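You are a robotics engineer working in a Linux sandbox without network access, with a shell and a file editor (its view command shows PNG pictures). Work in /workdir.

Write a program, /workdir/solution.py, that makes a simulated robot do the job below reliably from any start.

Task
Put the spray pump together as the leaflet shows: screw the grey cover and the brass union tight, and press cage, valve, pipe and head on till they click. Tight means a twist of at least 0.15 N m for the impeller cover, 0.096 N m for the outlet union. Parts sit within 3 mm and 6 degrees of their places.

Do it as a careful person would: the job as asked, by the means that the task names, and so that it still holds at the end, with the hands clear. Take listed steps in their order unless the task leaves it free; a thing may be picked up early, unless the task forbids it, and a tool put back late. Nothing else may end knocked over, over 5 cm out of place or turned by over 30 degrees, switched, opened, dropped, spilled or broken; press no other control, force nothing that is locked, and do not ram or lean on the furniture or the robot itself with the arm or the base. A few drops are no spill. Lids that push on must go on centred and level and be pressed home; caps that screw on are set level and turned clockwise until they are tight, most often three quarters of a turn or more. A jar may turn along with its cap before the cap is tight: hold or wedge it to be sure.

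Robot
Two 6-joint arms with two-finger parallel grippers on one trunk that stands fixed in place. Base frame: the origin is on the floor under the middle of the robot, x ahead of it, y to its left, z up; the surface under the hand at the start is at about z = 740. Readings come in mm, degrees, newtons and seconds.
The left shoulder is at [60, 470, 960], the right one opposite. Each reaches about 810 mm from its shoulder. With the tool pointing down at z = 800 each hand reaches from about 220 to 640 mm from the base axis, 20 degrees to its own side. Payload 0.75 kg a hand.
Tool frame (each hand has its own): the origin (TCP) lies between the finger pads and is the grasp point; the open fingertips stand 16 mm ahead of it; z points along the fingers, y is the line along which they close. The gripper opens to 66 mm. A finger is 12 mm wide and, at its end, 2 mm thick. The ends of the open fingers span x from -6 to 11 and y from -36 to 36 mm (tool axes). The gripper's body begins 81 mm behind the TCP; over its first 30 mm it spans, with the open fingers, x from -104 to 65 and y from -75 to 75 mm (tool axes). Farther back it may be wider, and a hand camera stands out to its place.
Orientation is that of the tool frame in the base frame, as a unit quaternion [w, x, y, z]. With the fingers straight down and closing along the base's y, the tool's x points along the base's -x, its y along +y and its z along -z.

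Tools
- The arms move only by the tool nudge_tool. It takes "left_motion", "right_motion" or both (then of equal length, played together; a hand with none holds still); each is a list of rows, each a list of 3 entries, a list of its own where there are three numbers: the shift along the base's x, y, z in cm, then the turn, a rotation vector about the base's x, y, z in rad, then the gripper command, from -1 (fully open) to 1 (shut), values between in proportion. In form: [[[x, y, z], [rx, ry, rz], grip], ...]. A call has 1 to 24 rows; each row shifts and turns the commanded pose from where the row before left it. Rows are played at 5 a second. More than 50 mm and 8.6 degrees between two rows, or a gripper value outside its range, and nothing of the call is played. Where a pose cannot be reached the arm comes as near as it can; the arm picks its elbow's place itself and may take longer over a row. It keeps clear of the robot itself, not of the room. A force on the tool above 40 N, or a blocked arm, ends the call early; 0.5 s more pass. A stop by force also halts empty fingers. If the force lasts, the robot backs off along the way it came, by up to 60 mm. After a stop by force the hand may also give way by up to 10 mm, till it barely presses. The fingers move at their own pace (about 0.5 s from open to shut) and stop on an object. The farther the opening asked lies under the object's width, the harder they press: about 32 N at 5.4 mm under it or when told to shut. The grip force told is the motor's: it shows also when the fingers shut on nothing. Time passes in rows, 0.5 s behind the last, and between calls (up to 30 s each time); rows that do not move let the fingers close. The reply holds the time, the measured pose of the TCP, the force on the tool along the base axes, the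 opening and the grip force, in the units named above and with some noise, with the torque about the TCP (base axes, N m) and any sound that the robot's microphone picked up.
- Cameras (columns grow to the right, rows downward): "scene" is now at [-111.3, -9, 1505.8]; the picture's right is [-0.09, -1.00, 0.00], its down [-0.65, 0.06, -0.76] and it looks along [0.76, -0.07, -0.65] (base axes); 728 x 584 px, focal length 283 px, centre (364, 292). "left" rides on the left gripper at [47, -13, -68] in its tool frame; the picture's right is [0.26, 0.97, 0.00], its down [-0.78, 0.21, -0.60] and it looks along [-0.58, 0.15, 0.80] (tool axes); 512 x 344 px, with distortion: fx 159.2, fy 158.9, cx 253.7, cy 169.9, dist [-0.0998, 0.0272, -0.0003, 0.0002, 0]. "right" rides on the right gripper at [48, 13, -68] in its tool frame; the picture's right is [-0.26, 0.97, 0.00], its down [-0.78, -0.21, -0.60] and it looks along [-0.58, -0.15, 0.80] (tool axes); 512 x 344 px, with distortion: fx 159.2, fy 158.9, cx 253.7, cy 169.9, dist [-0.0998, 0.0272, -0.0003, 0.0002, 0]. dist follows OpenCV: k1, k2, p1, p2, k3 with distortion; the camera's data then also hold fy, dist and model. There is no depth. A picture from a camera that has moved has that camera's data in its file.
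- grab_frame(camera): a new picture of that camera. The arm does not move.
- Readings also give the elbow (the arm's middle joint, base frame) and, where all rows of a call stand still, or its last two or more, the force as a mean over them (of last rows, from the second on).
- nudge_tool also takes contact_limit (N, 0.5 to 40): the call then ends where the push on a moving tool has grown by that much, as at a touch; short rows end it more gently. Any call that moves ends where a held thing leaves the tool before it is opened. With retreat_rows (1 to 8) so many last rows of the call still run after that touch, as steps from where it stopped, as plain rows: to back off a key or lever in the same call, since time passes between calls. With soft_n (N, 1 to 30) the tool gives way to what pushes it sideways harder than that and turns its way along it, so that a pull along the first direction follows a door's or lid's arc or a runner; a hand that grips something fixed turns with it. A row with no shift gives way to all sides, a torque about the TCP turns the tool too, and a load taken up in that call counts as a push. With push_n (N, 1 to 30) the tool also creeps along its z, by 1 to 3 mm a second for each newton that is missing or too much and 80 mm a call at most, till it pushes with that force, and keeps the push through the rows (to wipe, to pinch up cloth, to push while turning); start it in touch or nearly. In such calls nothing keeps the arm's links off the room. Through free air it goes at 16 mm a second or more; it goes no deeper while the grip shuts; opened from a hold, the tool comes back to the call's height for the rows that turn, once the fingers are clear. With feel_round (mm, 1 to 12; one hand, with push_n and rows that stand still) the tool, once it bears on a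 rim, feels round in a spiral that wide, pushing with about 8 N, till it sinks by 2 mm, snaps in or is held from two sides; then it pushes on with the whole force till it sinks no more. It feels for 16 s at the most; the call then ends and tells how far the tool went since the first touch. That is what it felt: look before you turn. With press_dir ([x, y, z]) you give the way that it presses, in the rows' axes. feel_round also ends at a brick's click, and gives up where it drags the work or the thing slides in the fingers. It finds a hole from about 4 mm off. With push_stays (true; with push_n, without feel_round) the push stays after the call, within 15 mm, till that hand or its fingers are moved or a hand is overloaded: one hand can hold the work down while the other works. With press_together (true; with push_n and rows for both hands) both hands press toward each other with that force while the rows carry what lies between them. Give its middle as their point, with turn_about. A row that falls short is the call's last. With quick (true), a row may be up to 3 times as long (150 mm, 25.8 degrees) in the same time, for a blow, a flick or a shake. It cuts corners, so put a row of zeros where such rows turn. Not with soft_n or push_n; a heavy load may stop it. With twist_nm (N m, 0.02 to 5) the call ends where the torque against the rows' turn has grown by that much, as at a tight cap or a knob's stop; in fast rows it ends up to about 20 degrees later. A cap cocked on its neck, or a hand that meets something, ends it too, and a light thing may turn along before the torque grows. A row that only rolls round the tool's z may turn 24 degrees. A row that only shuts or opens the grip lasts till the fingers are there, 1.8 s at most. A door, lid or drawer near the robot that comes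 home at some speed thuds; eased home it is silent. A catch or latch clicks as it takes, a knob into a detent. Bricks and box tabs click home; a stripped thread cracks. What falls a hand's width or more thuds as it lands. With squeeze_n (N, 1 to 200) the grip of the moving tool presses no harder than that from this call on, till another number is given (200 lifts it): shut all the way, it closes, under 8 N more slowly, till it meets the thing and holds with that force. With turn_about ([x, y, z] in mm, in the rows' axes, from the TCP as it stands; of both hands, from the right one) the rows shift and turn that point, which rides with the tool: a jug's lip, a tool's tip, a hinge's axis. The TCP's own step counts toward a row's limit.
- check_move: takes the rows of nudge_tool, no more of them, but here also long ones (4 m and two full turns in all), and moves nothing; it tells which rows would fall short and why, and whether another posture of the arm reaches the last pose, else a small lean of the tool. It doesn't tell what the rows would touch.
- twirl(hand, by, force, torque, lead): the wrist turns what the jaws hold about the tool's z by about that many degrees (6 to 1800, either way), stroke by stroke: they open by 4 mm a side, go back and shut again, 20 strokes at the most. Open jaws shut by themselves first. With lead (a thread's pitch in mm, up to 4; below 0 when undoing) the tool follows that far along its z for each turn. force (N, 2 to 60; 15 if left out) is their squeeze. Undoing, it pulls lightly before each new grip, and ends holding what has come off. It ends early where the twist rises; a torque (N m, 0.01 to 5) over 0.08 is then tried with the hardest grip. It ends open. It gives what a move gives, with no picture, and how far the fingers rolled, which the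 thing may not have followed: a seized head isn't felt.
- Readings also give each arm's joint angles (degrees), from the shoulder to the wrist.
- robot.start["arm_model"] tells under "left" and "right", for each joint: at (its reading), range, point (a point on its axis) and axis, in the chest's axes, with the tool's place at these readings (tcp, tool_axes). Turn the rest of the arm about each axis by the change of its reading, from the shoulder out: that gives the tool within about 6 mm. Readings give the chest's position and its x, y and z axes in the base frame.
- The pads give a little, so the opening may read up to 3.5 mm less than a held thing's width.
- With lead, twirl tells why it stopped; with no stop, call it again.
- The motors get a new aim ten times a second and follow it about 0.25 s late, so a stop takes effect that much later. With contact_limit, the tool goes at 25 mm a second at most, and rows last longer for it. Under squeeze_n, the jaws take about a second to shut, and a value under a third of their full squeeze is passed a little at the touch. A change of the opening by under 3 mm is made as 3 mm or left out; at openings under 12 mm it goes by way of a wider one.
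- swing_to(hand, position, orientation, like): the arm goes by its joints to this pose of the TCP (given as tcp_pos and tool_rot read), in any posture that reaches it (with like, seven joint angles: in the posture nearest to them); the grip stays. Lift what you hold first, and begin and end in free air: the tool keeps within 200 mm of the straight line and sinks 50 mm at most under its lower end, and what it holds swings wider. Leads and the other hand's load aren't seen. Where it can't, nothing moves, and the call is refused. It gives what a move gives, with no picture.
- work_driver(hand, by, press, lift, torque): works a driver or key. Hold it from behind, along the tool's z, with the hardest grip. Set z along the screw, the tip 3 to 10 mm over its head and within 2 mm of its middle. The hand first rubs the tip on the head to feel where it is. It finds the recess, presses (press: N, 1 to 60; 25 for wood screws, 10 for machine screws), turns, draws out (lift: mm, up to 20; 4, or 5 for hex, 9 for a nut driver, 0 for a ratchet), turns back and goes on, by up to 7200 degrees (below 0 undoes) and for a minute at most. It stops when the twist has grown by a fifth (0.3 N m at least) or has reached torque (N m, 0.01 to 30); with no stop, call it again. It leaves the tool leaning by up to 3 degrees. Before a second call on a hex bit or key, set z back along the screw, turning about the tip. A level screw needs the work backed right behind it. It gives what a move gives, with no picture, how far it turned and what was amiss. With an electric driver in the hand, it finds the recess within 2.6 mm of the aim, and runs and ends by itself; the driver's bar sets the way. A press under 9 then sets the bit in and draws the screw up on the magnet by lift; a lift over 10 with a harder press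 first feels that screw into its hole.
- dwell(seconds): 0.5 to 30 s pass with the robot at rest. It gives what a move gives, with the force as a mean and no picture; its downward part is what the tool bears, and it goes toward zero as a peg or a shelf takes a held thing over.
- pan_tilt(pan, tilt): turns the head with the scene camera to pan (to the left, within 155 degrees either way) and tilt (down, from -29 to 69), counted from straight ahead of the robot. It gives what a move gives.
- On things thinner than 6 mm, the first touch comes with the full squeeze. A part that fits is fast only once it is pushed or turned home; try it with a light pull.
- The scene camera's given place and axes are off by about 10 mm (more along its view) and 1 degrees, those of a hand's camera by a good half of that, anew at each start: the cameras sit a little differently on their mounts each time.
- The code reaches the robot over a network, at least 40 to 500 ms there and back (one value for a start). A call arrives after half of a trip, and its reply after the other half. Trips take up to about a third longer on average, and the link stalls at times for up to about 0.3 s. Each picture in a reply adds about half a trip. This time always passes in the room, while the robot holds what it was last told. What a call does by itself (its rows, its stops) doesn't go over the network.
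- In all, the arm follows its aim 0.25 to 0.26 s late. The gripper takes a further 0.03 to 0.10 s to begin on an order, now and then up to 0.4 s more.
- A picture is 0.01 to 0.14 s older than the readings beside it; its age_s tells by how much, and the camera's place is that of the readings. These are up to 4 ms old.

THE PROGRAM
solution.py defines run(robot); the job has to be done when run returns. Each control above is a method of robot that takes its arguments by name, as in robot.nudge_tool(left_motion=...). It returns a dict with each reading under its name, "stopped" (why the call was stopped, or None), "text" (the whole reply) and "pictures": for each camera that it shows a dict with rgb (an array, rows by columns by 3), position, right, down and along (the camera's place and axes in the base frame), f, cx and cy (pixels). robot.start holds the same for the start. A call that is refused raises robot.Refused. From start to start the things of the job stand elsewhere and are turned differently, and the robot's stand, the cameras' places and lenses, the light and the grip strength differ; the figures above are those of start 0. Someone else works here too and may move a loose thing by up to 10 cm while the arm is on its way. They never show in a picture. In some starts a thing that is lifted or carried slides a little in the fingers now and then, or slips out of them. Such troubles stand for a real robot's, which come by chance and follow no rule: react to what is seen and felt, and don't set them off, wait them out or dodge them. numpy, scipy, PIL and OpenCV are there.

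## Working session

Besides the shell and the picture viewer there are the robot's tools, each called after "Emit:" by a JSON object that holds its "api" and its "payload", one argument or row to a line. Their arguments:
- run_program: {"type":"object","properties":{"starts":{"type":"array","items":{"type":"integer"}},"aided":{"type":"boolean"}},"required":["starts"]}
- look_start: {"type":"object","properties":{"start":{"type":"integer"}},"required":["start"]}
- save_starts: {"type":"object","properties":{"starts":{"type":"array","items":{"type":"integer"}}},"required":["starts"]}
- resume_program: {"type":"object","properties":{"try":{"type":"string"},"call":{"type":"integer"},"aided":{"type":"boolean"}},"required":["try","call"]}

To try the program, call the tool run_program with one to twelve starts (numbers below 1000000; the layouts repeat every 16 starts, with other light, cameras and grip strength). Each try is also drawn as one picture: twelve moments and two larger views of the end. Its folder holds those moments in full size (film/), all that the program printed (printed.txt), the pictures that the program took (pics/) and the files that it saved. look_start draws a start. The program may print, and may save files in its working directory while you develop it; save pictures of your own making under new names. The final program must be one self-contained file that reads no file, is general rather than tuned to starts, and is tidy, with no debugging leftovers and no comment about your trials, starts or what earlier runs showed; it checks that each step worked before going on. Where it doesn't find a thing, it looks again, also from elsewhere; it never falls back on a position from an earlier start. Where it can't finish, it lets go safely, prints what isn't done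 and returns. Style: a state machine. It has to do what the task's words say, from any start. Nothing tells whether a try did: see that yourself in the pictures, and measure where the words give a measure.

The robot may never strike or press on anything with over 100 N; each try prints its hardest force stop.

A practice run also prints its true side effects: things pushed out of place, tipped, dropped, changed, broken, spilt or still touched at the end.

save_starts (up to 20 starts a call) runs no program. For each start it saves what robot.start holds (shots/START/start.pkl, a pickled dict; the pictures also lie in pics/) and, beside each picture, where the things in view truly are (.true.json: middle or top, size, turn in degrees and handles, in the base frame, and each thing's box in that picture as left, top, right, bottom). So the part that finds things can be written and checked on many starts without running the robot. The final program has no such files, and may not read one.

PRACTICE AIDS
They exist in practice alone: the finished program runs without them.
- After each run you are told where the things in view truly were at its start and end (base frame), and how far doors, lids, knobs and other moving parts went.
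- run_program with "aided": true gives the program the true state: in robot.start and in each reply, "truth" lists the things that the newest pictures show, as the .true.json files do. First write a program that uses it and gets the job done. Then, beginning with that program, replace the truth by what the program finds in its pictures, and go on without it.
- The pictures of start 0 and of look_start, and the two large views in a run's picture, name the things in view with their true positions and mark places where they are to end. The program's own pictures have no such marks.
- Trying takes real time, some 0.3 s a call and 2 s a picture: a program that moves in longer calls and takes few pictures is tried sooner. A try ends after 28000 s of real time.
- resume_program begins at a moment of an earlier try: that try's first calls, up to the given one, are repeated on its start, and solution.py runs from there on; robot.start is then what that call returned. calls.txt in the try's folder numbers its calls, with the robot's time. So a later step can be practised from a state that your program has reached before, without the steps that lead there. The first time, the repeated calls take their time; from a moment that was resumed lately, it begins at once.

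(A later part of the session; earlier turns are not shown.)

```bash
cd /workdir && cat src/f_plan.py
```

```text
# ------------------------------------------------------------------ the pump as the leaflet shows it

# Where a part is taken, and its width there. The rubber seal stays round if it is taken by its wall, at that radius,
# and foam if the fingers only close to a set opening. Heavy parts lie deeper in the fingers. Some grips only serve to
# turn a part over. The body is taken by its neck, or by the cover once that is on.
Grip = namedtuple("Grip", "height width x wall opening depth seats", defaults=[0.0, 0.0, 0.0, 0.0, True])
GRIPS = {"body": [Grip(60.5, 38.4, x=NECK), Grip(63.5, 52.2, x=NECK)],
         "impeller": [Grip(43, 8.4), Grip(10, 15.4, seats=False)],
         "seal": [Grip(4.8, 5.6, wall=22.6)],
         "cover": [Grip(28, 17.4), Grip(6, 52.2, seats=False)],
         "blue ring": [Grip(8.5, 41.4, opening=38.2)],
         "white ring": [Grip(7.5, 42, opening=38.5)],
         "cage": [Grip(22, 49.6)],
         "union": [Grip(16, 25, depth=3)],
         "valve": [Grip(20, 21.2)],
         "pipe": [Grip(44, 17)],
         "head": [Grip(25.5, 37.8), Grip(8, 15.6, seats=False)]}

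# The steps in their order. A part goes on the body's axis at x, led by the part that it is "on". Its foot enters its
# seat at one height, stops by itself at the next and is home at the last. Fingertips can press on its shoulder.
Seat = namedtuple("Seat", "x on entry stop home fixing shoulder")
Shoulder = namedtuple("Shoulder", "height opening")
SEATS = {"impeller": Seat(NECK, "body", 38.5, 16, 16, None, Shoulder(31, 15)),
         "seal": Seat(NECK, "body", 62.7, 52.2, 52.2, None, Shoulder(3, 44)),
         "cover": Seat(NECK, "body", 62.7, 60, 55.5, "screw", None),
         "blue ring": Seat(NECK, "cover", 95, 68, 68, None, Shoulder(13, 27)),
         "white ring": Seat(NECK, "cover", 95, 81.5, 81.5, None, Shoulder(11.3, 27)),
         "cage": Seat(NECK, "cover", 93, 69, 68, "click", Shoulder(31, 20)),
         "union": Seat(OUTLET, "body", 55, 53, 47, "screw", None),
         "valve": Seat(OUTLET, "union", 81, 78, 69, "click", Shoulder(28.4, 13)),
         "pipe": Seat(OUTLET, "valve", 109, 98, 97, "click", Shoulder(56, 12)),
         "head": Seat(OUTLET, "pipe", 165, 163, 153, "click", Shoulder(30, 16))}

# Where the fingertips go to turn a part, its width there, its turn till it is home, the push (N) that keeps the body
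# from turning along, and the twist (N m) to end with, which leaves a margin for the wrist's own friction.
Thread = namedtuple("Thread", "height width turn push twist")
THREADS = {"cover": Thread(3.5, 52.2, 725, 15, 0.42), "union": Thread(13.5, 25, 1075, 10, 0.3)}

# For setting a part down to take it anew: the tilt at which it is let go and the one at which it then rests.
LANDINGS = {"impeller": [(74, 74)], "seal": [(0, 0), (45, 0)], "cover": [(0, 0), (45, 0), (122, 122)],
            "blue ring": [(0, 0), (45, 0)], "white ring": [(0, 0), (45, 0)], "cage": [(0, 0), (25, 0), (90, 90)],
            "union": [(90, 90)], "valve": [(0, 0), (12, 0), (90, 90)], "pipe": [(90, 90)], "head": [(0, 0), (65, 62), (84, 62)]}

# Places for the body's neck, first the one where both arms reach the pump well, and the body's heading there.
BENCHES, BENCH_HEADING = [np.array([x, y, TABLE]) for x, y in ((305, 22), (310, -75), (310, 110), (385, -60), (385, 100))], -85


# ------------------------------------------------------------------ planning

PAD = np.array([3.0, 0.0, 12.0])
SIGHT = unit([-0.3, 0.0, 1.0])
CLEARANCE, RELEASE, DRAG_GAP = 16.0, 9.0, 4
TOOL_TURNS = [(slant, tool_axes(spin, slant)) for slant in range(-170, 190, 10) for spin in range(0, 360, 15)]
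FINE_TURNS = [(slant, tool_axes(spin, slant)) for slant in range(-176, 184, 4) for spin in range(0, 360, 8)]

# A way to take a part: the slant is the tool's angle to the part's axis. Unless it is direct, the part is set down again.
Hold = namedtuple("Hold", "cost arm grip slant tool direct", defaults=[True])
Setting = namedtuple("Setting", "cost tool")
NO_SETTING = Setting(math.inf, None)


def cheapest(options):
    return sorted(options, key=lambda option: option[0])


def grip_point(arm, grip):
    """Where the axis of a held part passes the pads, in the tool's frame. The seal lies to the camera's side."""
    return PAD + [0, arm.sign * grip.wall, -grip.depth]


def about_pad(R):
    """A turn of the tool about the middle of its pads."""
    return pose(R, PAD - R @ PAD)


def wide_open(grip):
    return min(grip.width + CLEARANCE, 3 * grip.width, FULL_GAP)


class Planner:
    """Chooses poses and ways that the arms can reach without touching anything."""

    def __init__(self, world):
        self.world = world

    def obstacles(self, arm, *but):
        carried = (arm, self.world.held(arm) or arm)
        return [part for part in self.world.known() if part.holder not in carried and part not in but]

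    def room(self, points, parts, floor=TABLE):
        """The least distance of points from the table, the wall, the robot's base plate and the given parts."""
        least = min((points[:, 2] - floor).min(), (points[:, 1] + 590).min(),
                    np.maximum(points[:, 0] - 186, points[:, 2] - 835).min())
        for part in parts:
            if np.linalg.norm(points - part.middle, axis=1).min() < part.height / 2 + (95 if part.name == "body" else 50):
                least = min(least, part.distance(points, part.pose))
        return min(least, Solid.HALO - 1)

    def hand_room(self, T, gap, parts, floor=TABLE):
        """The room that the fingers and, with a wider margin, the hand's body have at a pose."""
        fingers, body = hand_points(round(min(gap, FULL_GAP)))
        return min(self.room(apply(T, fingers), parts, floor), self.room(apply(T, body), parts, floor) - 6)

    def strain(self, arm, T):
        """How ill a tool pose suits the arm: infinite beyond its reach, and high where the leaflet may stand."""
        q = arm.joints_for(T, margin=3)
        if q is None:
            return math.inf
        near_limit = np.maximum(0, 15 - np.minimum(q - JOINT_LOW, JOINT_HIGH - q)).sum()
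        too_far = (apply(T, hand_points(FULL_GAP)[1]) @ [1, 0, -0.36]).max() + 0.36 * TABLE - 680
        return (max(0, 70 - q[2]) ** 2 / 100 + near_limit / 3 + abs(q[3]) / 60 + abs(q[5]) / 120 + max(0, 30 - q[4]) / 4
                + max(0, too_far) / 2)

    def way(self, arm, T):
        """Joint angles along a way to a pose, over whatever stands between."""
        goal, load, parts = arm.joints_for(T, margin=-2), self.world.held(arm), self.obstacles(arm)
        if goal is None:
            raise Trouble("a pose is out of reach")
        points = np.vstack([*hand_points(round(max(arm.gap, arm.opening))), *([apply(load.local, load.rims)] if load else [])])

        def room_at(q):
            return self.room(apply(arm.forward(q), points), parts, TABLE + 25)

        def raised(q, by):
            above = arm.joints_for(shifted(arm.forward(q), by * UP))
            return q - [0, by / 9, 0, 0, 0, 0] if above is None else above

        at_ends, ways = [room_at(arm.q), room_at(goal)], []
        for first, last in ((0, 0), (40, 0), (0, 40), (40, 40), (90, 40), (40, 90), (90, 90), (150, 150), (220, 220)):
            corners = [arm.q, raised(arm.q, first), raised(goal, last), goal]
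            path = [q for a, b in zip(corners, corners[1:]) if norm(b - a) > 0.01 for q in arm.joint_path(b, a)] or [goal]
            wanted = np.minimum(20, np.minimum(at_ends[0] - 1 + 4 * np.arange(len(path)), at_ends[1] - 1 + 4 * np.arange(len(path))[::-1]))
            ways.append(((wanted - [room_at(q) for q in path]).max(), path))
            if ways[-1][0] <= 0:
                break
        return cheapest(ways)[0][1]

    def views(self, arm, target, distance, count, slope=0, across=(0, 0, 0)):
        """Tool poses, with their costs, from which the hand camera has a point in clear sight from sides that differ.

        Views are preferred that slope so far from the vertical, and that look across the given direction.
        """
        found, chosen = [], []
        usual = list(itertools.product((-40, 0, 40), (-15, 0, 15, 30, 45), (-70, 0, 70)))
        awkward = list(itertools.product((-80, -40, 0, 40, 80), (-45, -30, -15, 0, 15), (-150, -110, 0, 110, 150)))
        for index, (turn, lean, roll) in enumerate(usual + awkward):
            if index == len(usual) and len(found) >= 2 * count:
                break
            R = tool_axes(arm.bearing(target) + turn, lean, roll)
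            T = pose(R, target - R @ (SIGHT * distance + arm.mount[:3, 3]))
            cost = self.strain(arm, T) + abs(angle_between(R @ SIGHT, -UP) - slope) / 15 + 40 * (R @ SIGHT @ across) ** 2
            if cost < math.inf and self.hand_room(T, FULL_GAP, self.obstacles(arm), TABLE + 25) > 12:
                found.append(Setting(cost, T))
        for _ in range(min(count, len(found))):
            chosen.append(min(found, key=lambda view: view.cost + sum(
                max(0, 40 - angle_between(view.tool[:3, :3] @ SIGHT, other.tool[:3, :3] @ SIGHT)) / 5 for other in chosen)))
        return chosen

    def holds(self, arm, part, at, failed=(), turns=TOOL_TURNS):
        """The best way to take a part that is at a pose, for each grip and slant. Ways that failed are shunned."""
        tilt, others, best = angle_between(at[:3, 2], UP), self.obstacles(arm, part), {}
        frame = at[:3, :3] if part.name == "body" else turn_onto(UP, at[:3, 2]) @ rot_z(heading_of(at[:3, 2]) if tilt > 5 else 0)
        floor = min(apply(at, part.rims)[:, 2].min(), BOARD)
        grips = [GRIPS["body"][self.world.parts["cover"].done]] if part.name == "body" else GRIPS[part.name]
        for grip, (index, (slant, R)) in itertools.product(grips, enumerate(turns)):
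            R, key = frame @ R, (grip, index if part.name == "body" else slant)
            T = pose(R, apply(at, [grip.x, 0, grip.height]) - R @ grip_point(arm, grip))
            if grip.wall and at[2, 3] > BOARD + 6:
                # With the outer finger lower, the inner one scrapes over the peg and does not ride up over the seal.
                T = T @ about_pad(from_rotvec([-0.21 * arm.sign, 0, 0]))
                R = T[:3, :3]
            if abs(R[2, 1]) > 0.52 or R[2, 2] > -0.35 or (grip.wall and abs(slant) > 50):
                continue
            fingers = hand_points(round(grip.width) + 2)[0]
            sunk = max(0, floor + 1 - apply(T, fingers)[:, 2].min())
            T = shifted(T, sunk * UP)
            before = shifted(T, 22 * unit(UP - R[:, 2]))
            cost = max(self.strain(arm, T), self.strain(arm, shifted(T, 35 * UP))) + sunk
            cost += 12 * abs(R[2, 1]) + 60 * max(0, abs(R[2, 1]) - 0.35, R[2, 2] + 0.45)
            cost += sum(8 * math.exp(-np.degrees(norm(to_rotvec(R @ U[:3, :3].T))) / 40) for U in failed)
            if part.name == "body":
                cost += 6 * abs(R[:, 0] @ at[:3, 0]) + (slant / 11) ** 2
            if grip.wall:
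                cost += 0.7 * abs(slant) + (tilt > 9) * (apply(at, part.rims)[:, 2].max() - apply(T, PAD)[2])
            if sunk > 5 or cost >= best.get(key, NO_SETTING).cost or part.distance(apply(T, fingers), at) < 0:
                continue
            room = min(self.hand_room(U, wide_open(grip), others, floor - 8) for U in (T, before))
            cost += max(0, 8 - room) + 3 * max(0, -room) + max(0, BOSS + 7 - apply(T, hand_points(FULL_GAP)[1])[:, 2].min()) / 2
            if room > -4 and self.hand_room(T, grip.width, [], floor) > 0 and cost < best.get(key, NO_SETTING).cost:
                best[key] = Hold(cost, arm, grip, slant, T)
        return list(best.values())

    def setting(self, arm, part, local, width, at):
        """The best tool pose that brings a part, held at local, to a pose; a round part may be spun about its axis."""
        options, best, others = [], NO_SETTING, self.obstacles(arm, part)
        for spin in (0,) if part.name == "body" else range(0, 360, 10):
            T = at @ pose(rot_z(spin)) @ inverse(local)
            if T[2, 2] < -0.2:
                options.append(Setting(max(self.strain(arm, T), self.strain(arm, shifted(T, 45 * UP))), T))
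        for cost, T in cheapest(options):
            if cost >= best.cost:
                break
            room = self.hand_room(T, width + RELEASE, others, TABLE - 1)
            if room > 0 and cost + max(0, 4 - room) < best.cost:
                best = Setting(cost + max(0, 4 - room), T)
        return best

    def seating(self, arm, part, local, grip):
        """The best tool pose for letting a part go at its seat. One that is not fixed may drop the last bit."""
        seat, best, width = SEATS[part.name], NO_SETTING, grip.width
        if grip.wall:
            return self.setting(arm, part, local, width, pose(p=self.world.body.point(seat.entry + 6, seat.x)))
        for drop in (0,) if seat.fixing else (1, 4, 7, 11, 15):
            height = (seat.stop if seat.fixing == "screw" else seat.home) + drop
            if drop / 2 < best.cost and height < seat.entry - 1:
                cost, T = self.setting(arm, part, local, width, pose(p=self.world.body.point(height, seat.x)))
                best = cheapest([best, Setting(cost + drop / 2, T)])[0]
        return best

    def peep(self, arm, T, point):
        """A tool pose near the given one from which the held part and the fingers do not hide a point."""
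        ray = unit(PAD - arm.mount[:3, 3])
        clear = T[:3, :3] @ unit(np.cross([0, 1, 0], ray))
        for lift in (0, 15, 30):
            lacking = 26 - (point - apply(T, PAD) - lift * UP) @ clear
            U = shifted(T, lift * UP - unit(clear * [1, 1, 0]) * np.clip(lacking, 0, 45))
            if self.strain(arm, U) < math.inf and self.hand_room(U, arm.gap, self.obstacles(arm)) > 10:
                return U
        return T

    def spare_spot(self, arm, part):
        """A free place on the table that an arm reaches well."""
        others = self.obstacles(arm, part)
        spots = [np.array([x, -arm.sign * y, TABLE]) for x in (330, 360, 390) for y in range(150, 400, 30)]
        return min(spots, key=lambda spot: norm(spot[:2] - [380, -arm.sign * 220]) + sum(
            3 * max(0, (150 if other.name == "body" else 100) - norm((other.middle - spot)[:2])) for other in others))

    def bench(self):
        """Where the body's neck belongs: clear of loose parts, and well away from one that could not be taken beside it."""
        body = self.world.body
        loose = [part for part in self.world.known() if part.found and part.holder is None and part is not body]

        def cost(spot):
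            middle, is_new = spot + rot_z(BENCH_HEADING)[:, 0] * -NECK, norm(spot - body.point(0, NECK)) > 35
            ranges = [150 if any(norm(part.middle - place) < 25 for place in part.dead_ends) else 90 * is_new for part in loose]
            return norm(spot - BENCHES[0]) + 4 * sum(max(0, far - norm((part.middle - middle)[:2])) for part, far in zip(loose, ranges))

        return min(BENCHES, key=cost)

    def landings(self, arm, part):
        """Poses at which a part may be set down, each with the cost of going on from there."""
        if part.name == "body":
            bench, turns = self.bench(), [(off, rot_z(BENCH_HEADING + off)) for off in range(-180, 180, 10)]
            return [Setting(abs(off) / 4 + 15 * (abs(off) > 20), pose(R, bench - R[:, 0] * NECK)) for off, R in turns]
        spot, found = self.spare_spot(arm, part), []

        def lying(tilt, heading):
            R = rot_z(heading) @ rot_y(tilt)
            return pose(R, spot - R[:, 2] * [1, 1, 0] * part.height / 2 - UP * (part.rims @ R[2]).min())

        for tilt, rest in LANDINGS[part.name]:
            for heading in range(0, 360, 30) if tilt else (0,):
                onward = [hold.cost + self.slant_cost(part, hold) for hold in self.holds(arm, part, lying(rest, heading))]
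                found.append(Setting(12 + min(onward, default=math.inf) + abs(tilt - rest) / 5, lying(tilt, heading)))
        return found

    @staticmethod
    def slant_cost(part, hold):
        """A slanted tool sees the seat less well, and presses less well."""
        if abs(hold.slant) > 70 or not hold.grip.seats:
            return math.inf
        presses = SEATS[part.name].fixing == "click"
        return (hold.slant / (12 if hold.slant > 0 else 14)) ** 2 + presses * max(0, abs(hold.slant) - 30) * 0.7

    def choose(self, part, failed):
        """How to take a part: so that it can go to its seat, or else so that it can be set down more handily. Or None."""
        for turns in (TOOL_TURNS, FINE_TURNS):
            holds = cheapest(hold for arm in self.world.arms for hold in self.holds(arm, part, part.pose, failed, turns))
            if len(holds) > 2:
                break
        best = Hold(math.inf, None, None, None, None)
        for hold in [] if part.name == "body" else cheapest(hold._replace(cost=hold.cost + self.slant_cost(part, hold)) for hold in holds):
            if hold.cost < best.cost:
                cost = hold.cost + self.seating(hold.arm, part, inverse(hold.tool) @ part.pose, hold.grip).cost
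                best = cheapest([best, hold._replace(cost=cost)])[0]
        for arm in self.world.arms:
            own = [hold for hold in holds if hold.arm is arm]
            for onward, at in cheapest(self.landings(arm, part)) if own and own[0].cost + 14 < best.cost else ():
                for hold in itertools.takewhile(lambda hold: hold.cost + onward < best.cost, own):
                    cost = hold.cost + onward + self.setting(arm, part, inverse(hold.tool) @ part.pose, hold.grip.width, at).cost
                    best = cheapest([best, hold._replace(cost=cost, direct=False)])[0]
        return None if best.arm is None else best

    def dragging(self, part):
        """The arm and the tool pose that best put the fingertips on the near side of a part's top."""
        rims, fingers, options = apply(part.pose, part.rims), hand_points(DRAG_GAP)[0], []
        top = rims[rims[:, 2] > rims[:, 2].max() - 2]
        for arm in self.world.arms:
            point = 0.7 * top[np.linalg.norm(top - arm.shoulder, axis=1).argmin()] + 0.3 * top.mean(0)
            for turn, lean, roll in itertools.product((-10, 0, 10), range(0, 66, 3), (0, -130, 130, -155, 155)):
                R = tool_axes(arm.bearing(point) + turn, lean, roll)
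                T = pose(R, point - R @ fingers[(fingers @ R[2]).argmin()])
                cost = max(self.strain(arm, T), self.strain(arm, shifted(T, 35 * UP)))
                if cost < math.inf and self.hand_room(T, DRAG_GAP, self.obstacles(arm, part)) > 0:
                    options.append((cost + max(0, BOSS + 7 - apply(T, hand_points(FULL_GAP)[1])[:, 2].min()), arm, T))
        if not options:
            raise Trouble("it is out of reach")
        return cheapest(options)[0][1:]

    def laying(self, arm, part, width):
        """The best tool pose for setting the held part down; failing that, it keeps its attitude."""
        spot, best = self.spare_spot(arm, part), NO_SETTING
        for onward, at in cheapest(self.landings(arm, part)):
            if onward < best.cost:
                cost, T = self.setting(arm, part, part.local, width, at)
                best = cheapest([best, Setting(onward + cost, T)])[0]
        if best.tool is None:
            turn = rot_z(arm.bearing(spot) - arm.bearing(part.middle))
            return pose(turn, spot - turn @ part.middle) @ arm.pose
        return best.tool

    def from_above(self, arm, part, point, gap):
        """The best turn of a tool that points straight down at a point, with one finger on a tilted part's high side."""
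        options = [pose(tool_axes(heading), point + TIPS * UP) for heading in range(0, 360, 15)]
        others = self.obstacles(arm, part)
        return min(options, key=lambda T: self.strain(arm, T) + max(0, 8 - self.hand_room(T, gap, others))
                   + 40 * abs(T[:3, 0] @ part.axis))[:3, :3]
```

```bash
cd /workdir && sed -n 1,260p src/g_skills.py
```

```text
# ------------------------------------------------------------------ skills

class Hands:
    """Moves that are steered by what the hand cameras see and the joints feel."""

    def __init__(self, robot):
        self.world = World(robot)
        self.plan = Planner(self.world)
        self.body, self.busy, self.last_seen = self.world.body, set(self.world.arms), []

    # getting about

    def move(self, arm, path):
        """Follows a path. It goes on after a stop for a load that only slid in the fingers."""
        for _ in range(3):
            stopped = arm.follow(path)
            if not stopped:
                return
            if "left the tool" not in stopped or arm.gap < 2:
                break
            path = path[min(np.argmin([norm(q - arm.q) for q in path]) + 1, len(path) - 1):]
            path = arm.joint_path(path[0]) + path[1:]
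        raise Trouble(f"the {arm.side} arm was stopped ({stopped})")

    def travel(self, arm, T):
        """Takes an arm to a pose, once the other is out of its way."""
        for other in self.busy - {arm}:
            self.park(other)
        self.busy.add(arm)
        self.move(arm, self.plan.way(arm, T))

    def park(self, arm):
        arm.opening = FULL_GAP
        self.move(arm, self.plan.way(arm, pose(tool_axes(arm.sign * 15), [400, -arm.sign * 400, 950])))
        self.busy.discard(arm)

    def withdraw(self, arm, by=40, back=1.0):
        """Draws the hand up and back; where no straight way is within reach, the shoulder lifts it."""
        try:
            path = arm.line_path(shifted(arm.pose, by * unit(1.5 * UP - back * arm.pose[:3, 2])), step=6)
        except Trouble:
            path = arm.joint_path(np.clip(arm.q - [0, by / 8, 0, 0, 0, 0], JOINT_LOW, JOINT_HIGH), step=8)
        self.move(arm, path)

    def steer(self, arm, goal, within, *parts, tries=3):
        """Looks and corrects until the tool is at the pose that goal() gives."""
        floor = -math.inf

        def aim():
            return shifted(goal(), max(0, floor - goal()[2, 3]) * UP)

        def is_there(factor):
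            return norm((arm.pose[:3, 3] - aim()[:3, 3]) * [1, 1, 0.3]) < within * factor

        for _ in range(tries):
            self.look(arm, *parts)
            if is_there(1):
                break
            for _ in range(4):
                if arm.push > 6:
                    arm.press(0, apply(arm.pose, PAD))
                    floor = arm.pose[2, 3] + 1
                if arm.inch(aim()) or is_there(0.8):
                    break

    def approach(self, arm, T, step=5.0, within=1.3):
        """Closes in on a pose in short steps that keep to the line. Returns whether a touch ended it."""
        back = unit(arm.pose[:3, 3] - T[:3, 3])
        back, stalls = UP if back[2] > 0.9 or norm(arm.pose[:3, 3] - T[:3, 3]) < 8 else back, 0

        def left():
            return (arm.pose[:3, 3] - T[:3, 3]) @ back

        for _ in range(40):
            before = left()
            if before < 1:
                break
            stride = min(step, max(2, before / 2))
            stopped = arm.inch(shifted(T, back * (before - stride)), upright=1.5)
            stalls = stalls + 1 if before - left() < 0.3 * stride else 0
            if stopped or arm.push > 9 or (stalls > 1 and arm.push > 4):
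                return True
            for _ in range(2):
                on_line = shifted(T, back * left())
                if norm(arm.pose[:3, 3] - on_line[:3, 3]) > within:
                    arm.inch(on_line)
        return False

    # looking

    def look(self, arm, *first, hunt=False):
        """Takes a picture and returns the parts that it shows where they are believed to be."""
        picture, eye = self.world.snap(arm), arm.camera[:3, 3]
        near = [part for part in self.world.known() if part not in first and norm(part.middle - eye) < 330]
        near.sort(key=lambda part: norm(part.middle - eye))
        self.last_seen = seen = []
        for part in [*first, *near]:
            doubted = part in first and not part.rides
            if part.found and (self.world.see(arm, picture, part, doubted)
                               or doubted and self.world.refind(arm, picture, part, *self.mishaps(arm, part))):
                seen.append(part)
        if hunt:
            self.world.hunt(arm, picture, seen)
        return seen

    def mishaps(self, arm, part):
        """Poses that a part may have got into unnoticed, and the spreads in mm and degrees about each."""
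        if part is self.body and part.holder is None:
            neck = pose(p=[NECK, 0, 0])
            return [part.pose @ neck @ pose(rot_z(turn)) @ inverse(neck) for turn in range(-60, 41, 10)], [7, 7, 1], 5
        if part.holder is arm:
            pad = arm.pose @ pose(p=PAD)
            return [pad @ pose(rot_y(swing)) @ inverse(pad) @ part.pose for swing in (0, -15, 15, -32, 32, -50, 50)], 3.5, 7
        if part.holder is self.body:
            seat = SEATS[part.name]
            upright = [pose(p=[seat.x, 0, height]) for height in {seat.home, seat.stop, seat.entry}]
            tips = [pose(rot_y(18), [0, 0, seat.entry - 2])] + [pose(rot_y(20), [10, 0, seat.entry - 4])] * (part.name == "seal")
            askew = [pose(rot_z(heading), [seat.x, 0, 0]) @ T for heading in range(0, 360, 45) for T in tips]
            return [self.body.pose @ T for T in upright + askew * (not part.fastened)], 2.5, 6
        return [part.pose], 5, 6

    def scan(self, point, distance, count, **wishes):
        """Brings the camera that suits best to views of a point, one after the other, and yields its arm."""
        choices = [(arm, self.plan.views(arm, point, distance, count, **wishes)) for arm in self.world.arms]
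        choices = [(np.mean([view.cost for view in views]) + norm(point - arm.shoulder) / 100 - 2 * (arm in self.busy), arm, views)
                   for arm, views in choices if views]
        for _, arm, views in cheapest(choices)[:1]:
            for view in views:
                arm.opening = FULL_GAP
                self.travel(arm, view.tool)
                yield arm

    def find(self, part, point, distance, count):
        """Looks about a point until a missing part is found."""
        for arm in self.scan(point, distance, count):
            self.look(arm, hunt=True)
            if part.found:
                break
        return part.found

    def confirm(self, part):
        """Whether a part is to be seen about where it is believed to be."""
        return any(part in self.look(arm, part) for arm in self.scan(part.middle, 200, 2))

    def tell_attitude(self, part):
        """Looks at the union from the sides and keeps the attitude that fits best, for its two ends look much alike."""
        middle = (part.pose @ COLLAR)[:3, 3]
        turns = [rot_z(heading) @ rot_y(tilt) for tilt in part.rests for heading in (range(0, 360, 20) if tilt % 180 else [0])]
        poses = [part.pose, part.pose @ END_FOR_END] + [pose(R, middle) @ inverse(COLLAR) for R in turns]
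        marks = np.r_[0.05, np.zeros(len(poses) - 1)]
        for arm in self.scan(part.middle, 135, 3, across=part.axis):
            marks += self.world.weigh(arm, part, poses)
            best = poses[marks.argmax()]
            if angle_between(best[:3, 2], part.axis) > 25:
                self.world.rethink(part, best)
                self.look(arm, part)
            if all(mark < marks.max() - 0.35 for mark, T in zip(marks, poses) if angle_between(T[:3, 2], best[:3, 2]) > 35):
                break

    def inspect(self, part):
        """Looks from the side at a part that was left on the body. Returns whether it was seen there."""
        sightings = 0
        for arm in self.scan(part.point(part.height * 0.7), 150, 3, slope=20 if part.name == "impeller" else 50):
            sightings += part in self.look(arm, self.body, part)
            if sightings == 2:
                break
        return sightings > 0

    # taking and letting go

    def take(self, part, hold):
        """Closes the fingers on a part. The tool's pose follows the part's estimate on the way."""
        arm, grip, axis = hold.arm, hold.grip, part.axis
        offset = hold.tool[:3, 3] - part.point(grip.height, grip.x)

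        def goal(back=0.0):
            turn = turn_onto(axis, part.axis)
            T = pose(turn @ hold.tool[:3, :3], part.point(grip.height, grip.x) + turn @ offset)
            return shifted(T, back * unit(UP - T[:3, 2]))

        arm.opening = wide_open(grip)
        self.travel(arm, goal(45))
        if part not in self.look(arm, part):
            self.move(arm, arm.line_path(goal(36), step=8))
            if part not in self.look(arm, part):
                raise Trouble("it is no longer where it was")
        self.move(arm, arm.line_path(goal(22), step=8))
        self.steer(arm, lambda: goal(22), 2.0, part, tries=2)
        short = 10 if grip.wall else 0
        if self.approach(arm, goal(short)) and norm(arm.pose[:3, 3] - goal(short)[:3, 3]) > 9:
            raise Trouble("something is in the fingers' way")
        self.steer(arm, lambda: goal(short), 1.3, part, tries=2)
        if grip.wall and part.tilt > 9:
            self.approach(arm, shifted(goal(), -2 * UP), step=3)
        elif grip.wall:
            self.approach(arm, shifted(goal(), -5 * UP), step=3)
            self.bear_down(arm, 9, apply(arm.pose, PAD))
        elif arm.push > 6:
            arm.press(2, apply(arm.pose, PAD))
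        arm.open_to(grip.opening, rows=4)
        if arm.gap > grip.width + 4 and part is not self.body:
            arm.open_to(wide_open(grip), rows=3)
            raise Trouble("the fingers close on something wider")
        self.world.loosen(part, [2, 2, 0.7], 4)
        self.world.hand_over(part, arm)
        if grip.wall:
            part.local = about_pad(turn_onto(part.local[:3, 2], unit(part.local[:3, 2] * [1, 0, 1]))) @ part.local
        self.world.assume(part, np.array([grip.x, 0, grip.height]), np.eye(3)[1], grip_point(arm, grip)[1], 1 if grip.wall else 0.5)
        self.world.assume(part, None, np.eye(3)[1], 0, 1 / part.height)
        for other in self.world.known():
            if other.holder is None:
                self.world.loosen(other, [0.7, 0.7, 0], 0.5)
        if grip.wall:
            self.world.loosen(part, 1, 4)
        else:
            self.look(arm, part)

    def check_hold(self, arm, grip, *others):
        """Makes sure that the part is still in the hand, and sees how it sits there."""
        part = self.world.held(arm)
        if arm.gap < max(1.5, 0.8 * grip.width - 4):
            raise Trouble("it is not in the hand")
        self.world.loosen(part, 0.7, 2)
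        seen = self.look(arm, part, *others)
        is_felt = not grip.opening and arm.gap < grip.width + 3
        is_seen = part in seen and norm(apply(part.local, [grip.x, 0, grip.height]) - grip_point(arm, grip)) < 13
        if not (is_felt or is_seen):
            raise Trouble("it is not to be seen in the hand")
        return seen

    def let_go(self, arm, holder=None):
        part = self.world.held(arm)
        self.world.hand_over(part, holder)
        arm.open_to(arm.gap + RELEASE + 1, rows=3)
        self.world.loosen(part, [2, 2, 3], 4)
        if part.name == "seal":
            self.work_loose(arm)
        self.withdraw(arm)

    def work_loose(self, arm):
        """Lifts a little. A fingertip that is wedged between seal and neck would lift the body, so it is rocked free."""
        self.withdraw(arm, 13)
        for _ in range(6):
            if arm.push > -4:
                break
            for by in (10, -20, 20, -20, 10):
                arm.roll(by, 10, rest=0)
            self.world.loosen(self.body, [3, 3, 0], 2)
            self.withdraw(arm, 2)

    def set_down(self, arm, grip):
        """Sets the held part down on the table, where and how it suits best."""
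        part = self.world.held(arm)
        T = self.plan.laying(arm, part, grip.width)

        def goal(above):
            return shifted(T, (TABLE + above - apply(T @ part.local, part.rims)[:, 2].min()) * UP)
```

```bash
cd /workdir && sed -n 260,460p src/g_skills.py
```

```text
        self.travel(arm, goal(45))
        self.check_hold(arm, grip)
        self.move(arm, arm.line_path(goal(10), step=6))
        self.approach(arm, goal(-1), step=3, within=4)
        self.let_go(arm)

    def drag(self, part):
        """Draws a part a little way towards a handier place, with the fingertips on its top."""
        arm, T = self.plan.dragging(part)
        offset = T[:3, 3] - part.middle

        def goal(above):
            return pose(T[:3, :3], part.middle + offset + above * UP)

        arm.opening = DRAG_GAP
        self.travel(arm, goal(35))
        if part not in self.look(arm, part):
            raise Trouble("it is no longer where it was")
        self.move(arm, arm.line_path(goal(14), step=6))
        self.steer(arm, lambda: goal(12), 2.0, part, tries=2)
        self.approach(arm, goal(-3), step=3, within=3)
        way = 30 * unit((self.plan.spare_spot(arm, part) - part.middle) * [1, 1, 0])
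        self.bear_down(arm, 7, apply(arm.pose, PAD))
        arm.play([q + arm.lead for q in arm.line_path(shifted(arm.pose, way - 3 * UP), step=3)])
        self.withdraw(arm)

    # fitting

    def station(self, part):
        """The point of a part's seat at the height of the body's foot, in line with the part that leads it."""
        seat = SEATS[part.name]
        point = self.body.point(0, seat.x)
        if seat.on != "body":
            leader = self.world.parts[seat.on]
            point[:2] = leader.point(leader.height)[:2]
        return point

    def standing(self, part):
        """How far a part's foot is off its seat's axis, and how high it is."""
        foot = part.pose[:3, 3] - self.station(part)
        return norm(foot[:2]), foot[2]

    def lean(self, part):
        """The level way from a seat's axis on the body to the middle of the part that belongs there."""
        return (part.middle - self.body.point(0, SEATS[part.name].x)) * [1, 1, 0]

    def insert(self, arm, grip):
        """Lowers the held part into its seat, as far as it goes by itself."""
        part = self.world.held(arm)
        seat = SEATS[part.name]
        T = self.plan.seating(arm, part, part.local, grip).tool
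        if T is None:
            raise Trouble("it sits badly in the hand")
        last = (T @ part.local)[2, 3] - self.station(part)[2]
        marks = [self.body] + [self.world.parts[seat.on]] * (seat.on != "body")
        top = max(seat.entry, self.body.height, marks[-1].point(marks[-1].height)[2] - TABLE)
        outward = unit(T[:3, 1] * [1, 1, 0]) * arm.sign * bool(grip.wall)
        overhang = -apply(inverse(part.local), [PAD[0], 0, TIPS])[2]
        axis = unit(UP + np.clip((overhang + 5) / 45, 0.09, 0.2) * outward)

        def goal(height, aside=np.zeros(3)):
            R = turn_onto(T[:3, :3] @ part.local[:3, 2], axis) @ T[:3, :3]
            return pose(R, self.station(part) + aside + height * UP - R @ part.local[:3, 3])

        self.travel(arm, self.plan.peep(arm, goal(top + 28), self.station(part) + top * UP))
        if self.body not in self.check_hold(arm, grip, *marks):
            raise Trouble("the body is not to be seen")
        self.move(arm, arm.line_path(goal(top + 20), step=10))
        self.move(arm, arm.line_path(goal(top + 9), step=6))
        self.steer(arm, lambda: goal(top + 7), 1.5, part, *marks, tries=2)
        inside = seat.entry - 6.5 if grip.wall else max(seat.stop - 1, seat.entry - 4.5)
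        for count, aside in enumerate([np.zeros(3)] * 2 + [1.3 * rot_z(heading)[:, 0] for heading in (0, 180, 90, 270)]):
            above = seat.entry + (4 if grip.wall else 2.5), aside + 1.3 * outward
            self.approach(arm, goal(*above), step=4)
            self.steer(arm, lambda: goal(*above), 0.7, part, *marks)
            if grip.wall:
                # The seal's far side dips behind the neck first; drawing the seal back then centres it.
                self.approach(arm, goal(seat.entry - 1.5, above[1]), step=2, within=0.8)
                arm.inch(goal(seat.entry - 2, aside - 1.5 * outward))
            touched = self.approach(arm, goal(inside, aside - 0.5 * outward), step=2, within=2 if grip.wall else 0.8)
            self.world.loosen(self.body, [0.5, 0.5, 0], 0.5)
            self.check_hold(arm, grip, *marks)
            off, height = self.standing(part)
            height -= (1.5 + grip.wall * math.sin(math.radians(part.tilt))) * bool(grip.wall)
            is_narrow = seat.x == OUTLET
            is_low = height < seat.entry + (-2 if seat.stop < seat.entry - 4 else 0 if is_narrow else 1)
            if is_low and off < (1.6 if count == 0 and touched and is_narrow else 2.5) and part.tilt < 12 + angle_between(axis, UP):
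                break
            if touched:
                arm.press(0, part.middle)
            self.move(arm, arm.line_path(goal(seat.entry + 8), step=4))
        else:
            raise Trouble("it does not go in")
        if grip.wall:
            arm.press(0, apply(arm.pose, PAD))
        elif not touched:
            self.approach(arm, goal(max(last, seat.stop - 1)), step=4, within=2)

    def bear_down(self, arm, force, point):
        for _ in range(3):
            if arm.push < force - 3:
                arm.press(force, point)

    def press(self, arm, point, forces, travel):
        """Presses harder and harder at a point that rides with the tool, until something clicks or gives too far."""
        own, start = apply(inverse(arm.pose), point), point
        for force in forces:
            if arm.clicked or start[2] - point[2] > travel + 4 or norm((start - point)[:2]) > 7:
                break
            stopped = arm.press(force, point)
            point = apply(arm.pose, own)
            if stopped:
                break
        arm.press(0, point)

    def reach_down(self, arm, part, height, opening, roll=None):
        """Brings the open fingertips straight down to a height on a part that stands on the body; gives that goal."""
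        R = self.plan.from_above(arm, part, part.point(height), opening)
        if roll is not None:
            R = R @ rot_z(roll - arm.solve(pose(R, part.point(height) + TIPS * UP))[5])

        def goal(above=0.0):
            return pose(R, part.point(height) + (TIPS + above) * UP)

        clear = part.height - height
        arm.opening = opening
        self.travel(arm, goal(clear + 30))
        self.look(arm, self.body, part)
        self.move(arm, arm.line_path(goal(clear + 8), step=6))
        self.steer(arm, lambda: goal(clear + 6), 1.0, self.body, part)
        self.approach(arm, goal(), step=4)
        return goal

    def nearest_arm(self, point):
        return min(self.world.arms, key=lambda arm: norm(point - arm.shoulder))

    def push_down(self, part, forces):
        """Presses a part down with the fingertips on its shoulder. Returns whether it clicked."""
        seat, arm = SEATS[part.name], self.nearest_arm(part.middle)
        arm.clicked = False
        self.reach_down(arm, part, seat.shoulder.height - 1, seat.shoulder.opening)
        self.press(arm, arm.pose[:3, 3] - TIPS * UP, forces, self.standing(part)[1] - seat.home + 2)
        self.world.loosen(part, [1, 1, 4], 3)
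        self.withdraw(arm)
        return arm.clicked

    def straighten(self, part):
        """Brings a part that leans with its riser back over the outlet: the fingers close round that place from two sides."""
        arm, grip = self.nearest_arm(part.middle), GRIPS[part.name][0]
        goal = self.reach_down(arm, part, grip.height - 5, wide_open(grip), roll=-45)
        for turn in (0, 90):
            arm.roll(turn)
            self.steer(arm, lambda: shifted(goal(), -self.lean(part)) @ pose(rot_z(turn)), 0.8, self.body, part)
            arm.open_to(grip.width, rows=3)
            arm.open_to(wide_open(grip), rows=3)
            self.world.loosen(part, [2, 2, 0.3], 2)
        self.withdraw(arm)

    def screw(self, part, limit):
        """Turns a part in strokes: clockwise until it is tight, or back for a limit below 0. Returns the turn and the twist."""
        thread, seat, arm = THREADS[part.name], SEATS[part.name], self.nearest_arm(part.middle)
        opening, wound = min(thread.width * 1.2 + 4, FULL_GAP), -math.copysign(160, limit)
        goal = self.reach_down(arm, part, thread.height, opening, roll=wound)
        turned = twist = 0.0
        for _ in range(12):
            arm.roll(wound - arm.q[5])
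            self.steer(arm, goal, 1.0, self.body, part)
            arm.open_to(0)
            if abs(arm.gap - thread.width) > 4:
                arm.open_to(opening)
                raise Trouble("the fingers do not close on it")
            start = arm.q[5]
            for _ in range(3):
                self.bear_down(arm, thread.push, part.middle)
                if limit < 0:
                    arm.roll(np.clip(limit - turned - arm.q[5] + start, -100, 0), 8)
                elif arm.roll(100, 5, twist_nm=0.16) or arm.read("moment")[2] > 0.22:
                    twist = self.tighten(arm, part, thread.twist)
                    break
            stroke = arm.q[5] - start
            turned += stroke
            arm.ease()
            arm.open_to(opening)
            height = np.clip(part.local[2, 3] - stroke / thread.turn * (seat.stop - seat.home), seat.home, seat.stop)
            part.local = shifted(part.local, (height - part.local[2, 3]) * UP)
            self.world.loosen(part, [0.3, 0.3, 1], 1)
            self.world.loosen(self.body, [2, 2, 0], 2.5)
            if twist >= thread.twist or abs(turned) > abs(limit) - 20:
                break
        self.withdraw(arm)
        return turned, twist

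    def tighten(self, arm, part, wanted):
        """Turns on slowly while the body is pressed to the table, and returns the twist that was reached."""
        self.bear_down(arm, 20, part.middle)
        twists = [0.0]
        while min(twists[-2:]) < wanted and max(twists) < wanted + 0.08 and len(twists) < 14 and arm.q_read[5] < 168:
            arm.roll(0.7 + (twists[-1] < wanted) * (2 * (wanted - twists[-1]) + 0.2 * len(twists)), 2)
            twists.append(arm.read("moment")[2])
        return max(twists)
```

```bash
cd /workdir && cat src/h_job.py src/e_x_find.py
```

```text
# ------------------------------------------------------------------ the job

SURVEY = [(560, -280), (560, -80), (560, 100), (560, 270)]
OUTSKIRTS = [(x, y) for x in (250, 440, 650) for y in (-450, -270, -90, 90, 270, 420)]
FIRM_PUSHES = (6, 10, 14, 18, 22, 26, 30, 34, 37)
MOST_ROUNDS, MOST_BODY_MOVES, MOST_SECONDS = 24, 9, 8000


class Job:
    """The state machine. Each state is a method that returns the next state, or None at the end."""

    def __init__(self, robot):
        self.robot, self.hands = robot, Hands(robot)
        self.world, self.plan, self.body = self.hands.world, self.hands.plan, self.hands.body
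        self.steps = [self.body] + [self.world.parts[name] for name in SEATS]
        self.part, self.hold, self.failed_holds = self.body, None, []
        self.rounds = self.pushes = self.turned = self.body_moves = self.straightenings = 0

    def run(self):
        state = self.prepare
        while state is not None:
            try:
                state = state()
            except (Trouble, self.robot.Refused, ValueError, cv2.error) as trouble:
                print(f"{self.part.name}: {trouble}")
                self.rounds += 1
                state = None if state == self.finish else self.finish if self.rounds > MOST_ROUNDS + 3 else self.recover
        left = [part.name for part in self.steps[1:] if not part.done]
        print("Not done: " + ", ".join(left) if left else "The pump is put together.")

    def prepare(self):
        """Parks the arms and finds how their cameras sit."""
        for arm in self.world.arms:
            arm.relax()
            self.hands.park(arm)
            sightings = 0
            for opening in (66, 42, 54, 30):
                if sightings < 2:
                    arm.open_to(opening, rows=3)
                    sightings += self.world.see_fingers(arm)
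        return self.survey

    def survey(self):
        """Looks over the table for all the parts."""
        for x, y in SURVEY:
            for arm in self.hands.scan(np.array([x, y, BOARD]), 235, 2):
                self.hands.look(arm, hunt=True)
        return self.next_step

    def next_step(self):
        self.part = next((part for part in self.steps if not part.done), None)
        if self.part is None:
            self.part = self.body
            return self.finish
        self.failed_holds, self.rounds, self.pushes, self.turned = [], 0, 0, 0
        return self.locate if self.part is self.body else self.check_base

    def locate(self):
        """Finds the part afresh: where it was left or last seen, where it was glimpsed, and then all over the table."""
        part = self.part
        self.rounds += 1
        if self.rounds > MOST_ROUNDS or self.world.arms[0].readings["time"] > MOST_SECONDS:
            return self.finish
        if part.holder is self.body:
            self.expect_at_seat(part)
            if self.hands.inspect(part):
                return self.assess
            self.world.forget(part)
            raise Trouble("it is not to be seen at its seat")
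        is_loaded = any(other.holder is part for other in self.steps)
        if is_loaded and part.found and self.hands.confirm(part) or self.search(part):
            if part.name == "union":
                self.hands.tell_attitude(part)
            return self.assess
        if part is self.body or part.local is None or self.hands.standing(part)[0] > 40:
            return self.finish
        self.expect_at_seat(part)
        return self.accept if part.fastened else self.locate

    def search(self, part):
        """Follows each lead to a part with close views. Wide views give new leads, the nearest places first."""
        last = np.array([*SURVEY[1], BOARD]) if part.local is None else part.middle
        leads, followed = [] if part.local is None else [last], []
        for count, place in enumerate([last[:2], *sorted(SURVEY + OUTSKIRTS, key=lambda place: norm(last[:2] - place)), None]):
            for lead in leads:
                if part.found or all(norm(lead - other) > 30 for other in followed):
                    followed.append(lead)
                    self.world.forget(part)
                    if self.hands.find(part, np.minimum(lead, [9e9, 9e9, TABLE + 30]), 230 if part is self.body else 165, 3):
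                        return True
            for other in self.world.known() if count == 1 else ():
                if other.holder is None and other is not self.body:
                    self.world.forget(other)
            if place is not None:
                self.hands.find(part, np.array([*place, BOARD]), 235, 2)
            guesses = sorted(part.guesses, key=lambda guess: -guess.merit)[:2]
            leads = [part.middle] if part.found else [apply(guess.pose, UP * part.height / 2) for guess in guesses]
        return False

    def body_needs_moving(self):
        """Whether the body stands badly for the arms, while it can be taken without harm to what is on it."""
        parts, turn = self.world.parts, wrap(heading_of(self.body.pose[:3, 0]) - BENCH_HEADING)
        astray = norm(self.body.point(0, NECK) - self.plan.bench()) > 35 or abs(turn) > 32
        unsettled = any(part.holder is self.body and not part.done for part in parts.values())
        return astray and not unsettled and not parts["pipe"].done and self.body_moves < MOST_BODY_MOVES

    def assess(self):
        """Decides from the part's place what it still needs."""
        part = self.part
        if part is self.body:
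            return self.fetch if self.body_needs_moving() else self.accept
        seat = SEATS[part.name]
        off, height = self.hands.standing(part)
        if off > (9 if part.fastened else 4.5) or part.tilt > 14 or not seat.home - 6 < height < seat.entry + 2:
            part.fastened = False
            return self.fetch
        if part.holder is None:
            self.world.hand_over(part, self.body)
        leeway = 6 if part.fastened or self.pushes else 4.5 if seat.on == "body" else 2.5
        if (part.fastened or seat.fixing is None) and height < seat.home + leeway:
            is_leaning = part.name == "head" and norm(self.hands.lean(part)) > 2 and self.straightenings < 3
            return self.straighten if is_leaning else self.accept
        if seat.fixing == "screw":
            return self.screw
        return self.push if self.pushes < 2 else self.fetch

    def accept(self):
        part = self.part
        part.done = True
        if part is not self.body:
            seat = SEATS[part.name]
            spread = doubt([0.5, 0.5, 0.7], 1.0 if seat.fixing == "click" else 0.4)
            self.world.put(part, self.body.pose @ pose(p=[seat.x, 0, seat.home]), spread, self.body)
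        return self.next_step

    def fetch(self):
        """Takes the part and lifts it clear."""
        part, self.pushes, self.turned = self.part, 0, 0
        self.body_moves += part is self.body
        self.world.hand_over(part, None)
        self.hold = hold = self.plan.choose(part, self.failed_holds)
        if hold is None:
            return self.dead_end
        self.failed_holds.append(hold.tool[:3, :3])
        self.hands.take(part, hold)
        self.hands.withdraw(hold.arm, 55 if part is self.body else 40, back=0)
        self.hands.check_hold(hold.arm, hold.grip)
        self.failed_holds.pop()
        return self.insert if hold.direct else self.set_down

    def dead_end(self):
        """A part that cannot be taken is looked at again, and the body makes way for it; after that it is dragged."""
        part = self.part
        is_again = any(norm(part.middle - place) < 25 for place in part.dead_ends)
        part.dead_ends.append(part.middle)
        if not is_again or is_over(self.body, part.middle):
            raise Trouble("there is no way to take it")
        self.hands.drag(part)
        return self.locate

    def set_down(self):
        self.hands.set_down(self.hold.arm, self.hold.grip)
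        return self.locate

    def insert(self):
        """Brings the part into its seat. One that clicks is pressed home before it is let go."""
        part, arm, seat = self.part, self.hold.arm, SEATS[self.part.name]
        arm.clicked = False
        self.hands.insert(arm, self.hold.grip)
        if seat.fixing:
            self.hands.press(arm, part.middle, FIRM_PUSHES if seat.fixing == "click" else (6,), seat.stop - seat.home + 3)
            self.world.loosen(self.body, [1.5, 1.5, 0], 1.5)
        part.fastened = seat.fixing == "click" and arm.clicked
        self.hands.let_go(arm, self.body)
        return self.locate

    def expect_at_seat(self, part):
        seat = SEATS[part.name]
        height = seat.home if part.fastened else seat.stop
        self.world.put(part, pose(p=self.hands.station(part) + height * UP), doubt([1, 1, 2.5], 3), self.body)

    def screw(self):
        """Screws the part down. It is tight if the twist comes at the thread's end; sooner, it is cocked."""
        part, thread = self.part, THREADS[self.part.name]
        turned, twist = self.hands.screw(part, max(300, thread.turn + 600 - self.turned))
        self.turned += turned
        print(f"{part.name}: turned by {self.turned:.0f} degrees to a twist of {twist:.2f} N m")
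        part.fastened = twist >= thread.twist and self.turned > thread.turn / 2
        if part.name == "union" and twist < thread.twist / 2:
            print("union: its thread does not take, so it is the wrong way round")
            self.world.rethink(part, part.pose @ END_FOR_END)
            return self.fetch
        return self.locate if part.fastened else self.unscrew

    def unscrew(self):
        self.hands.screw(self.part, -min(self.turned, THREADS[self.part.name].turn) - 120)
        return self.fetch

    def push(self):
        """Presses on a part that stands too high or has not clicked."""
        clicks = SEATS[self.part.name].fixing == "click"
        self.pushes += 1
        if self.hands.push_down(self.part, FIRM_PUSHES + (44,) * (self.pushes - 1) if clicks else (4, 7)) and clicks:
            self.part.fastened = True
        return self.locate

    def straighten(self):
        self.straightenings += 1
        self.hands.straighten(self.part)
        return self.locate

    def recover(self):
        """Frees the hands after trouble: a part that is still held is set down."""
        part = self.part
        for arm in self.world.arms:
            is_shut = part.holder is arm or arm.opening == 0
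            if part.holder is arm:
                self.failed_holds.append(self.hold.tool[:3, :3])
                try:
                    self.hands.withdraw(arm, 35, back=0)
                    self.hands.check_hold(arm, self.hold.grip)
                    self.hands.set_down(arm, self.hold.grip)
                except Trouble:
                    self.world.forget(part)
                    if part is not self.body and self.hands.standing(part)[0] < 40:
                        self.expect_at_seat(part)
            if arm in self.hands.busy and arm.pose[2, 3] < TABLE + 200:
                if is_shut:
                    arm.open_to(max(arm.opening, arm.gap + RELEASE))
                self.hands.withdraw(arm)
        self.hands.last_seen = []
        return self.locate if part is self.body else self.check_base

    def check_base(self):
        """Makes sure of the body's place and, after trouble, that the part on which the next one goes is still there."""
        if not (self.body in self.hands.last_seen or self.hands.confirm(self.body) or self.search(self.body)):
            return self.finish
        leader = self.world.parts[SEATS[self.part.name].on]
        self.body.done = not self.body_needs_moving()
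        if self.rounds and leader.name in ("valve", "pipe") and not self.hands.inspect(leader):
            leader.done = False
        return self.locate if leader.done and self.body.done else self.next_step

    def finish(self):
        for arm in self.world.arms:
            if self.world.held(arm) is not None:
                self.hands.let_go(arm)
            self.hands.park(arm)


def run(robot):
    Job(robot).run()


# ------------------------------------------------------------------ finding loose parts

Guess = namedtuple("Guess", "merit pose")
DISC = np.array([spot for spot in itertools.product(np.linspace(-1, 1, 27), repeat=2) if norm(spot) < 1])


def attitudes(part):
    """The ways in which a loose part may be turned."""
    if part.name == "body":
        return [rot_z(yaw) for yaw in range(0, 360, 12)]
    tilts = (0, 20, 45, 90) if "ring" in part.name or part.name == "seal" else (0, 20, 40, 60, 75, 90, 110, 130, 155, 180)
    return [rot_z(heading) @ rot_y(tilt) for tilt in tilts
            for heading in np.linspace(0, 360, max(1, round(18 * math.sin(math.radians(tilt)))), endpoint=False)]


def oddness(part, R):
    """A handicap for a tilt at which the part needs something to lean on, and a smaller one for not being upright."""
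    tilt = angle_between(R[:, 2], UP)
    return min(0.25, min(abs(tilt - rest) for rest in part.rests) / 160) + 0.1 * (abs(tilt - part.rests[0]) > 40)


def wrong_end(picture, part, M):
    """From 0 to 1, how much the cage's end that faces the camera belies its pose: only the closed end is plain."""
    for height, sign in ((0, -1), (31, 1)) if part.name == "cage" else ():
        pixels = picture.pixels(apply(M, np.c_[23 * DISC, np.full(len(DISC), height)]))
        free = sample(picture.free, pixels) > 0.99
        if sign * unit(inverse(M)[:3, 3] - height * UP)[2] > 0.3 and free.sum() > 100:
            (x, y), light = DISC[free].T, sample(picture.light, pixels)[free]
            shading = np.c_[np.ones(len(x)), x, y, x * x, x * y, y * y]
            darkest = np.percentile(shading @ np.linalg.lstsq(shading, light, rcond=None)[0] - light, 97)
            return np.clip(0.5 + sign * (darkest - 0.3) / 0.08, 0, 1)
    return 0.0


def is_over(body, point):
    return body.found and norm((point - body.middle)[:2]) < 70


def judge(picture, camera, part, T, shift, turn, body):
    """Fits a part, guessed at T, to a picture and rates the result by its edges, its colour and how it rests."""
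    if part.name != "body" and angle_between(T[:3, 2], UP) < 5:
        turn = 2
    fit = picture.fit(part.solids, inverse(camera) @ T, part.doubt([shift, shift, max(shift, 4)], turn, T))
    if fit.size < 12:
        return Guess(0.0, T)
    inside, around, shade = picture.likeness(picture.stain(part.tint), part.solids, fit.pose)
    T = camera @ fit.pose
    lowest = apply(T, part.rims)[:, 2].min()
    afloat = max(0, TABLE - 3 - lowest, lowest - 3 - (BOSS if part.name == "seal" else BOARD))
    if is_over(body, T[:3, 3]):
        afloat = min(afloat, max(0, abs(lowest - DECK - 3) - 10))
    merit = fit.agreement + inside - around - max(0, abs(shade - part.shade) - 0.45) - oddness(part, T[:3, :3]) - afloat / 25
    return Guess(merit - 0.4 * wrong_end(picture, part, fit.pose), T)


def spot(picture, camera, part, body, taken):
    """Guesses at where a picture shows a loose part, the best first. The taken parts are accounted for already."""
    stain = picture.stain(part.tint) * picture.free
    eye, to_camera, half, guesses = camera[:3, 3], inverse(camera), UP * part.height / 2, []
    for other in (other for other in taken if other.tint == part.tint):
        mask, corner = picture.silhouette(other.solids, to_camera @ other.pose)
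        stain[window(grown(mask, 2), -corner, stain.shape) > 0] = 0
    blobs = cv2.morphologyEx(((stain > 0.5) & picture.table).astype(np.uint8), cv2.MORPH_OPEN, np.ones((2, 2), np.uint8))
    floors = {"body": [TABLE], "seal": [TABLE + 4, BOSS]}.get(part.name, [TABLE + 5])

    def resting(R, floor, pixel):
        ray = camera[:3, :3] @ picture.rays(pixel)[0]
        height = floor - ((part.rims - half) @ R[2]).min()
        return pose(R, eye + ray * (height - eye[2]) / min(ray[2], -0.05) - R @ half)

    for *corner, width, height, area in cv2.connectedComponentsWithStats(grown(blobs, 1))[2][1:]:
        box = np.array([width, height])
        pixel = corner + box / 2
        M = to_camera @ resting(np.eye(3), BOARD, pixel)
        if area < 50 or M[2, 3] < 50 or not 0.2 < area / max(picture.silhouette(part.solids, M)[0].sum(), 1) < 6:
            continue
        rough, chosen = [], []
        decks = [DECK] * (part.tint != body.tint and is_over(body, resting(np.eye(3), DECK, pixel)[:3, 3]))
        for R, floor in itertools.product(attitudes(part), floors + decks):
            cover, shift = picture.slide(stain, part.solids, to_camera @ resting(R, floor, pixel), box)
            rough.append(Guess(cover - oddness(part, R) / 2, resting(R, floor, pixel + shift)))
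        upright = rough[:len(floors)] if part.rests[0] == 0 else []
        for merit, T in upright + sorted(rough, key=lambda guess: -guess.merit):
            if merit > 0.2 and len(chosen) < 8 and all(differ(part, T, U) for U in chosen):
                chosen.append(T)
        guesses += [judge(picture, camera, part, T, 2.5, 9, body) for T in chosen]
    if part.name == "cage" and guesses:
        best = max(guesses, key=lambda guess: guess.merit).pose
        guesses.append(judge(picture, camera, part, best @ pose(rot_y(180), 2 * half), 2.5, 9, body))
    return sorted(guesses, key=lambda guess: -guess.merit)


def differ(part, T, U):
    """Whether two poses of a part are not the same but for a small turn."""
    axis, half = 0 if part.name == "body" else 2, UP * part.height / 2
    return angle_between(T[:3, axis], U[:3, axis]) > 17 or norm(apply(T, half) - apply(U, half)) > 12
```

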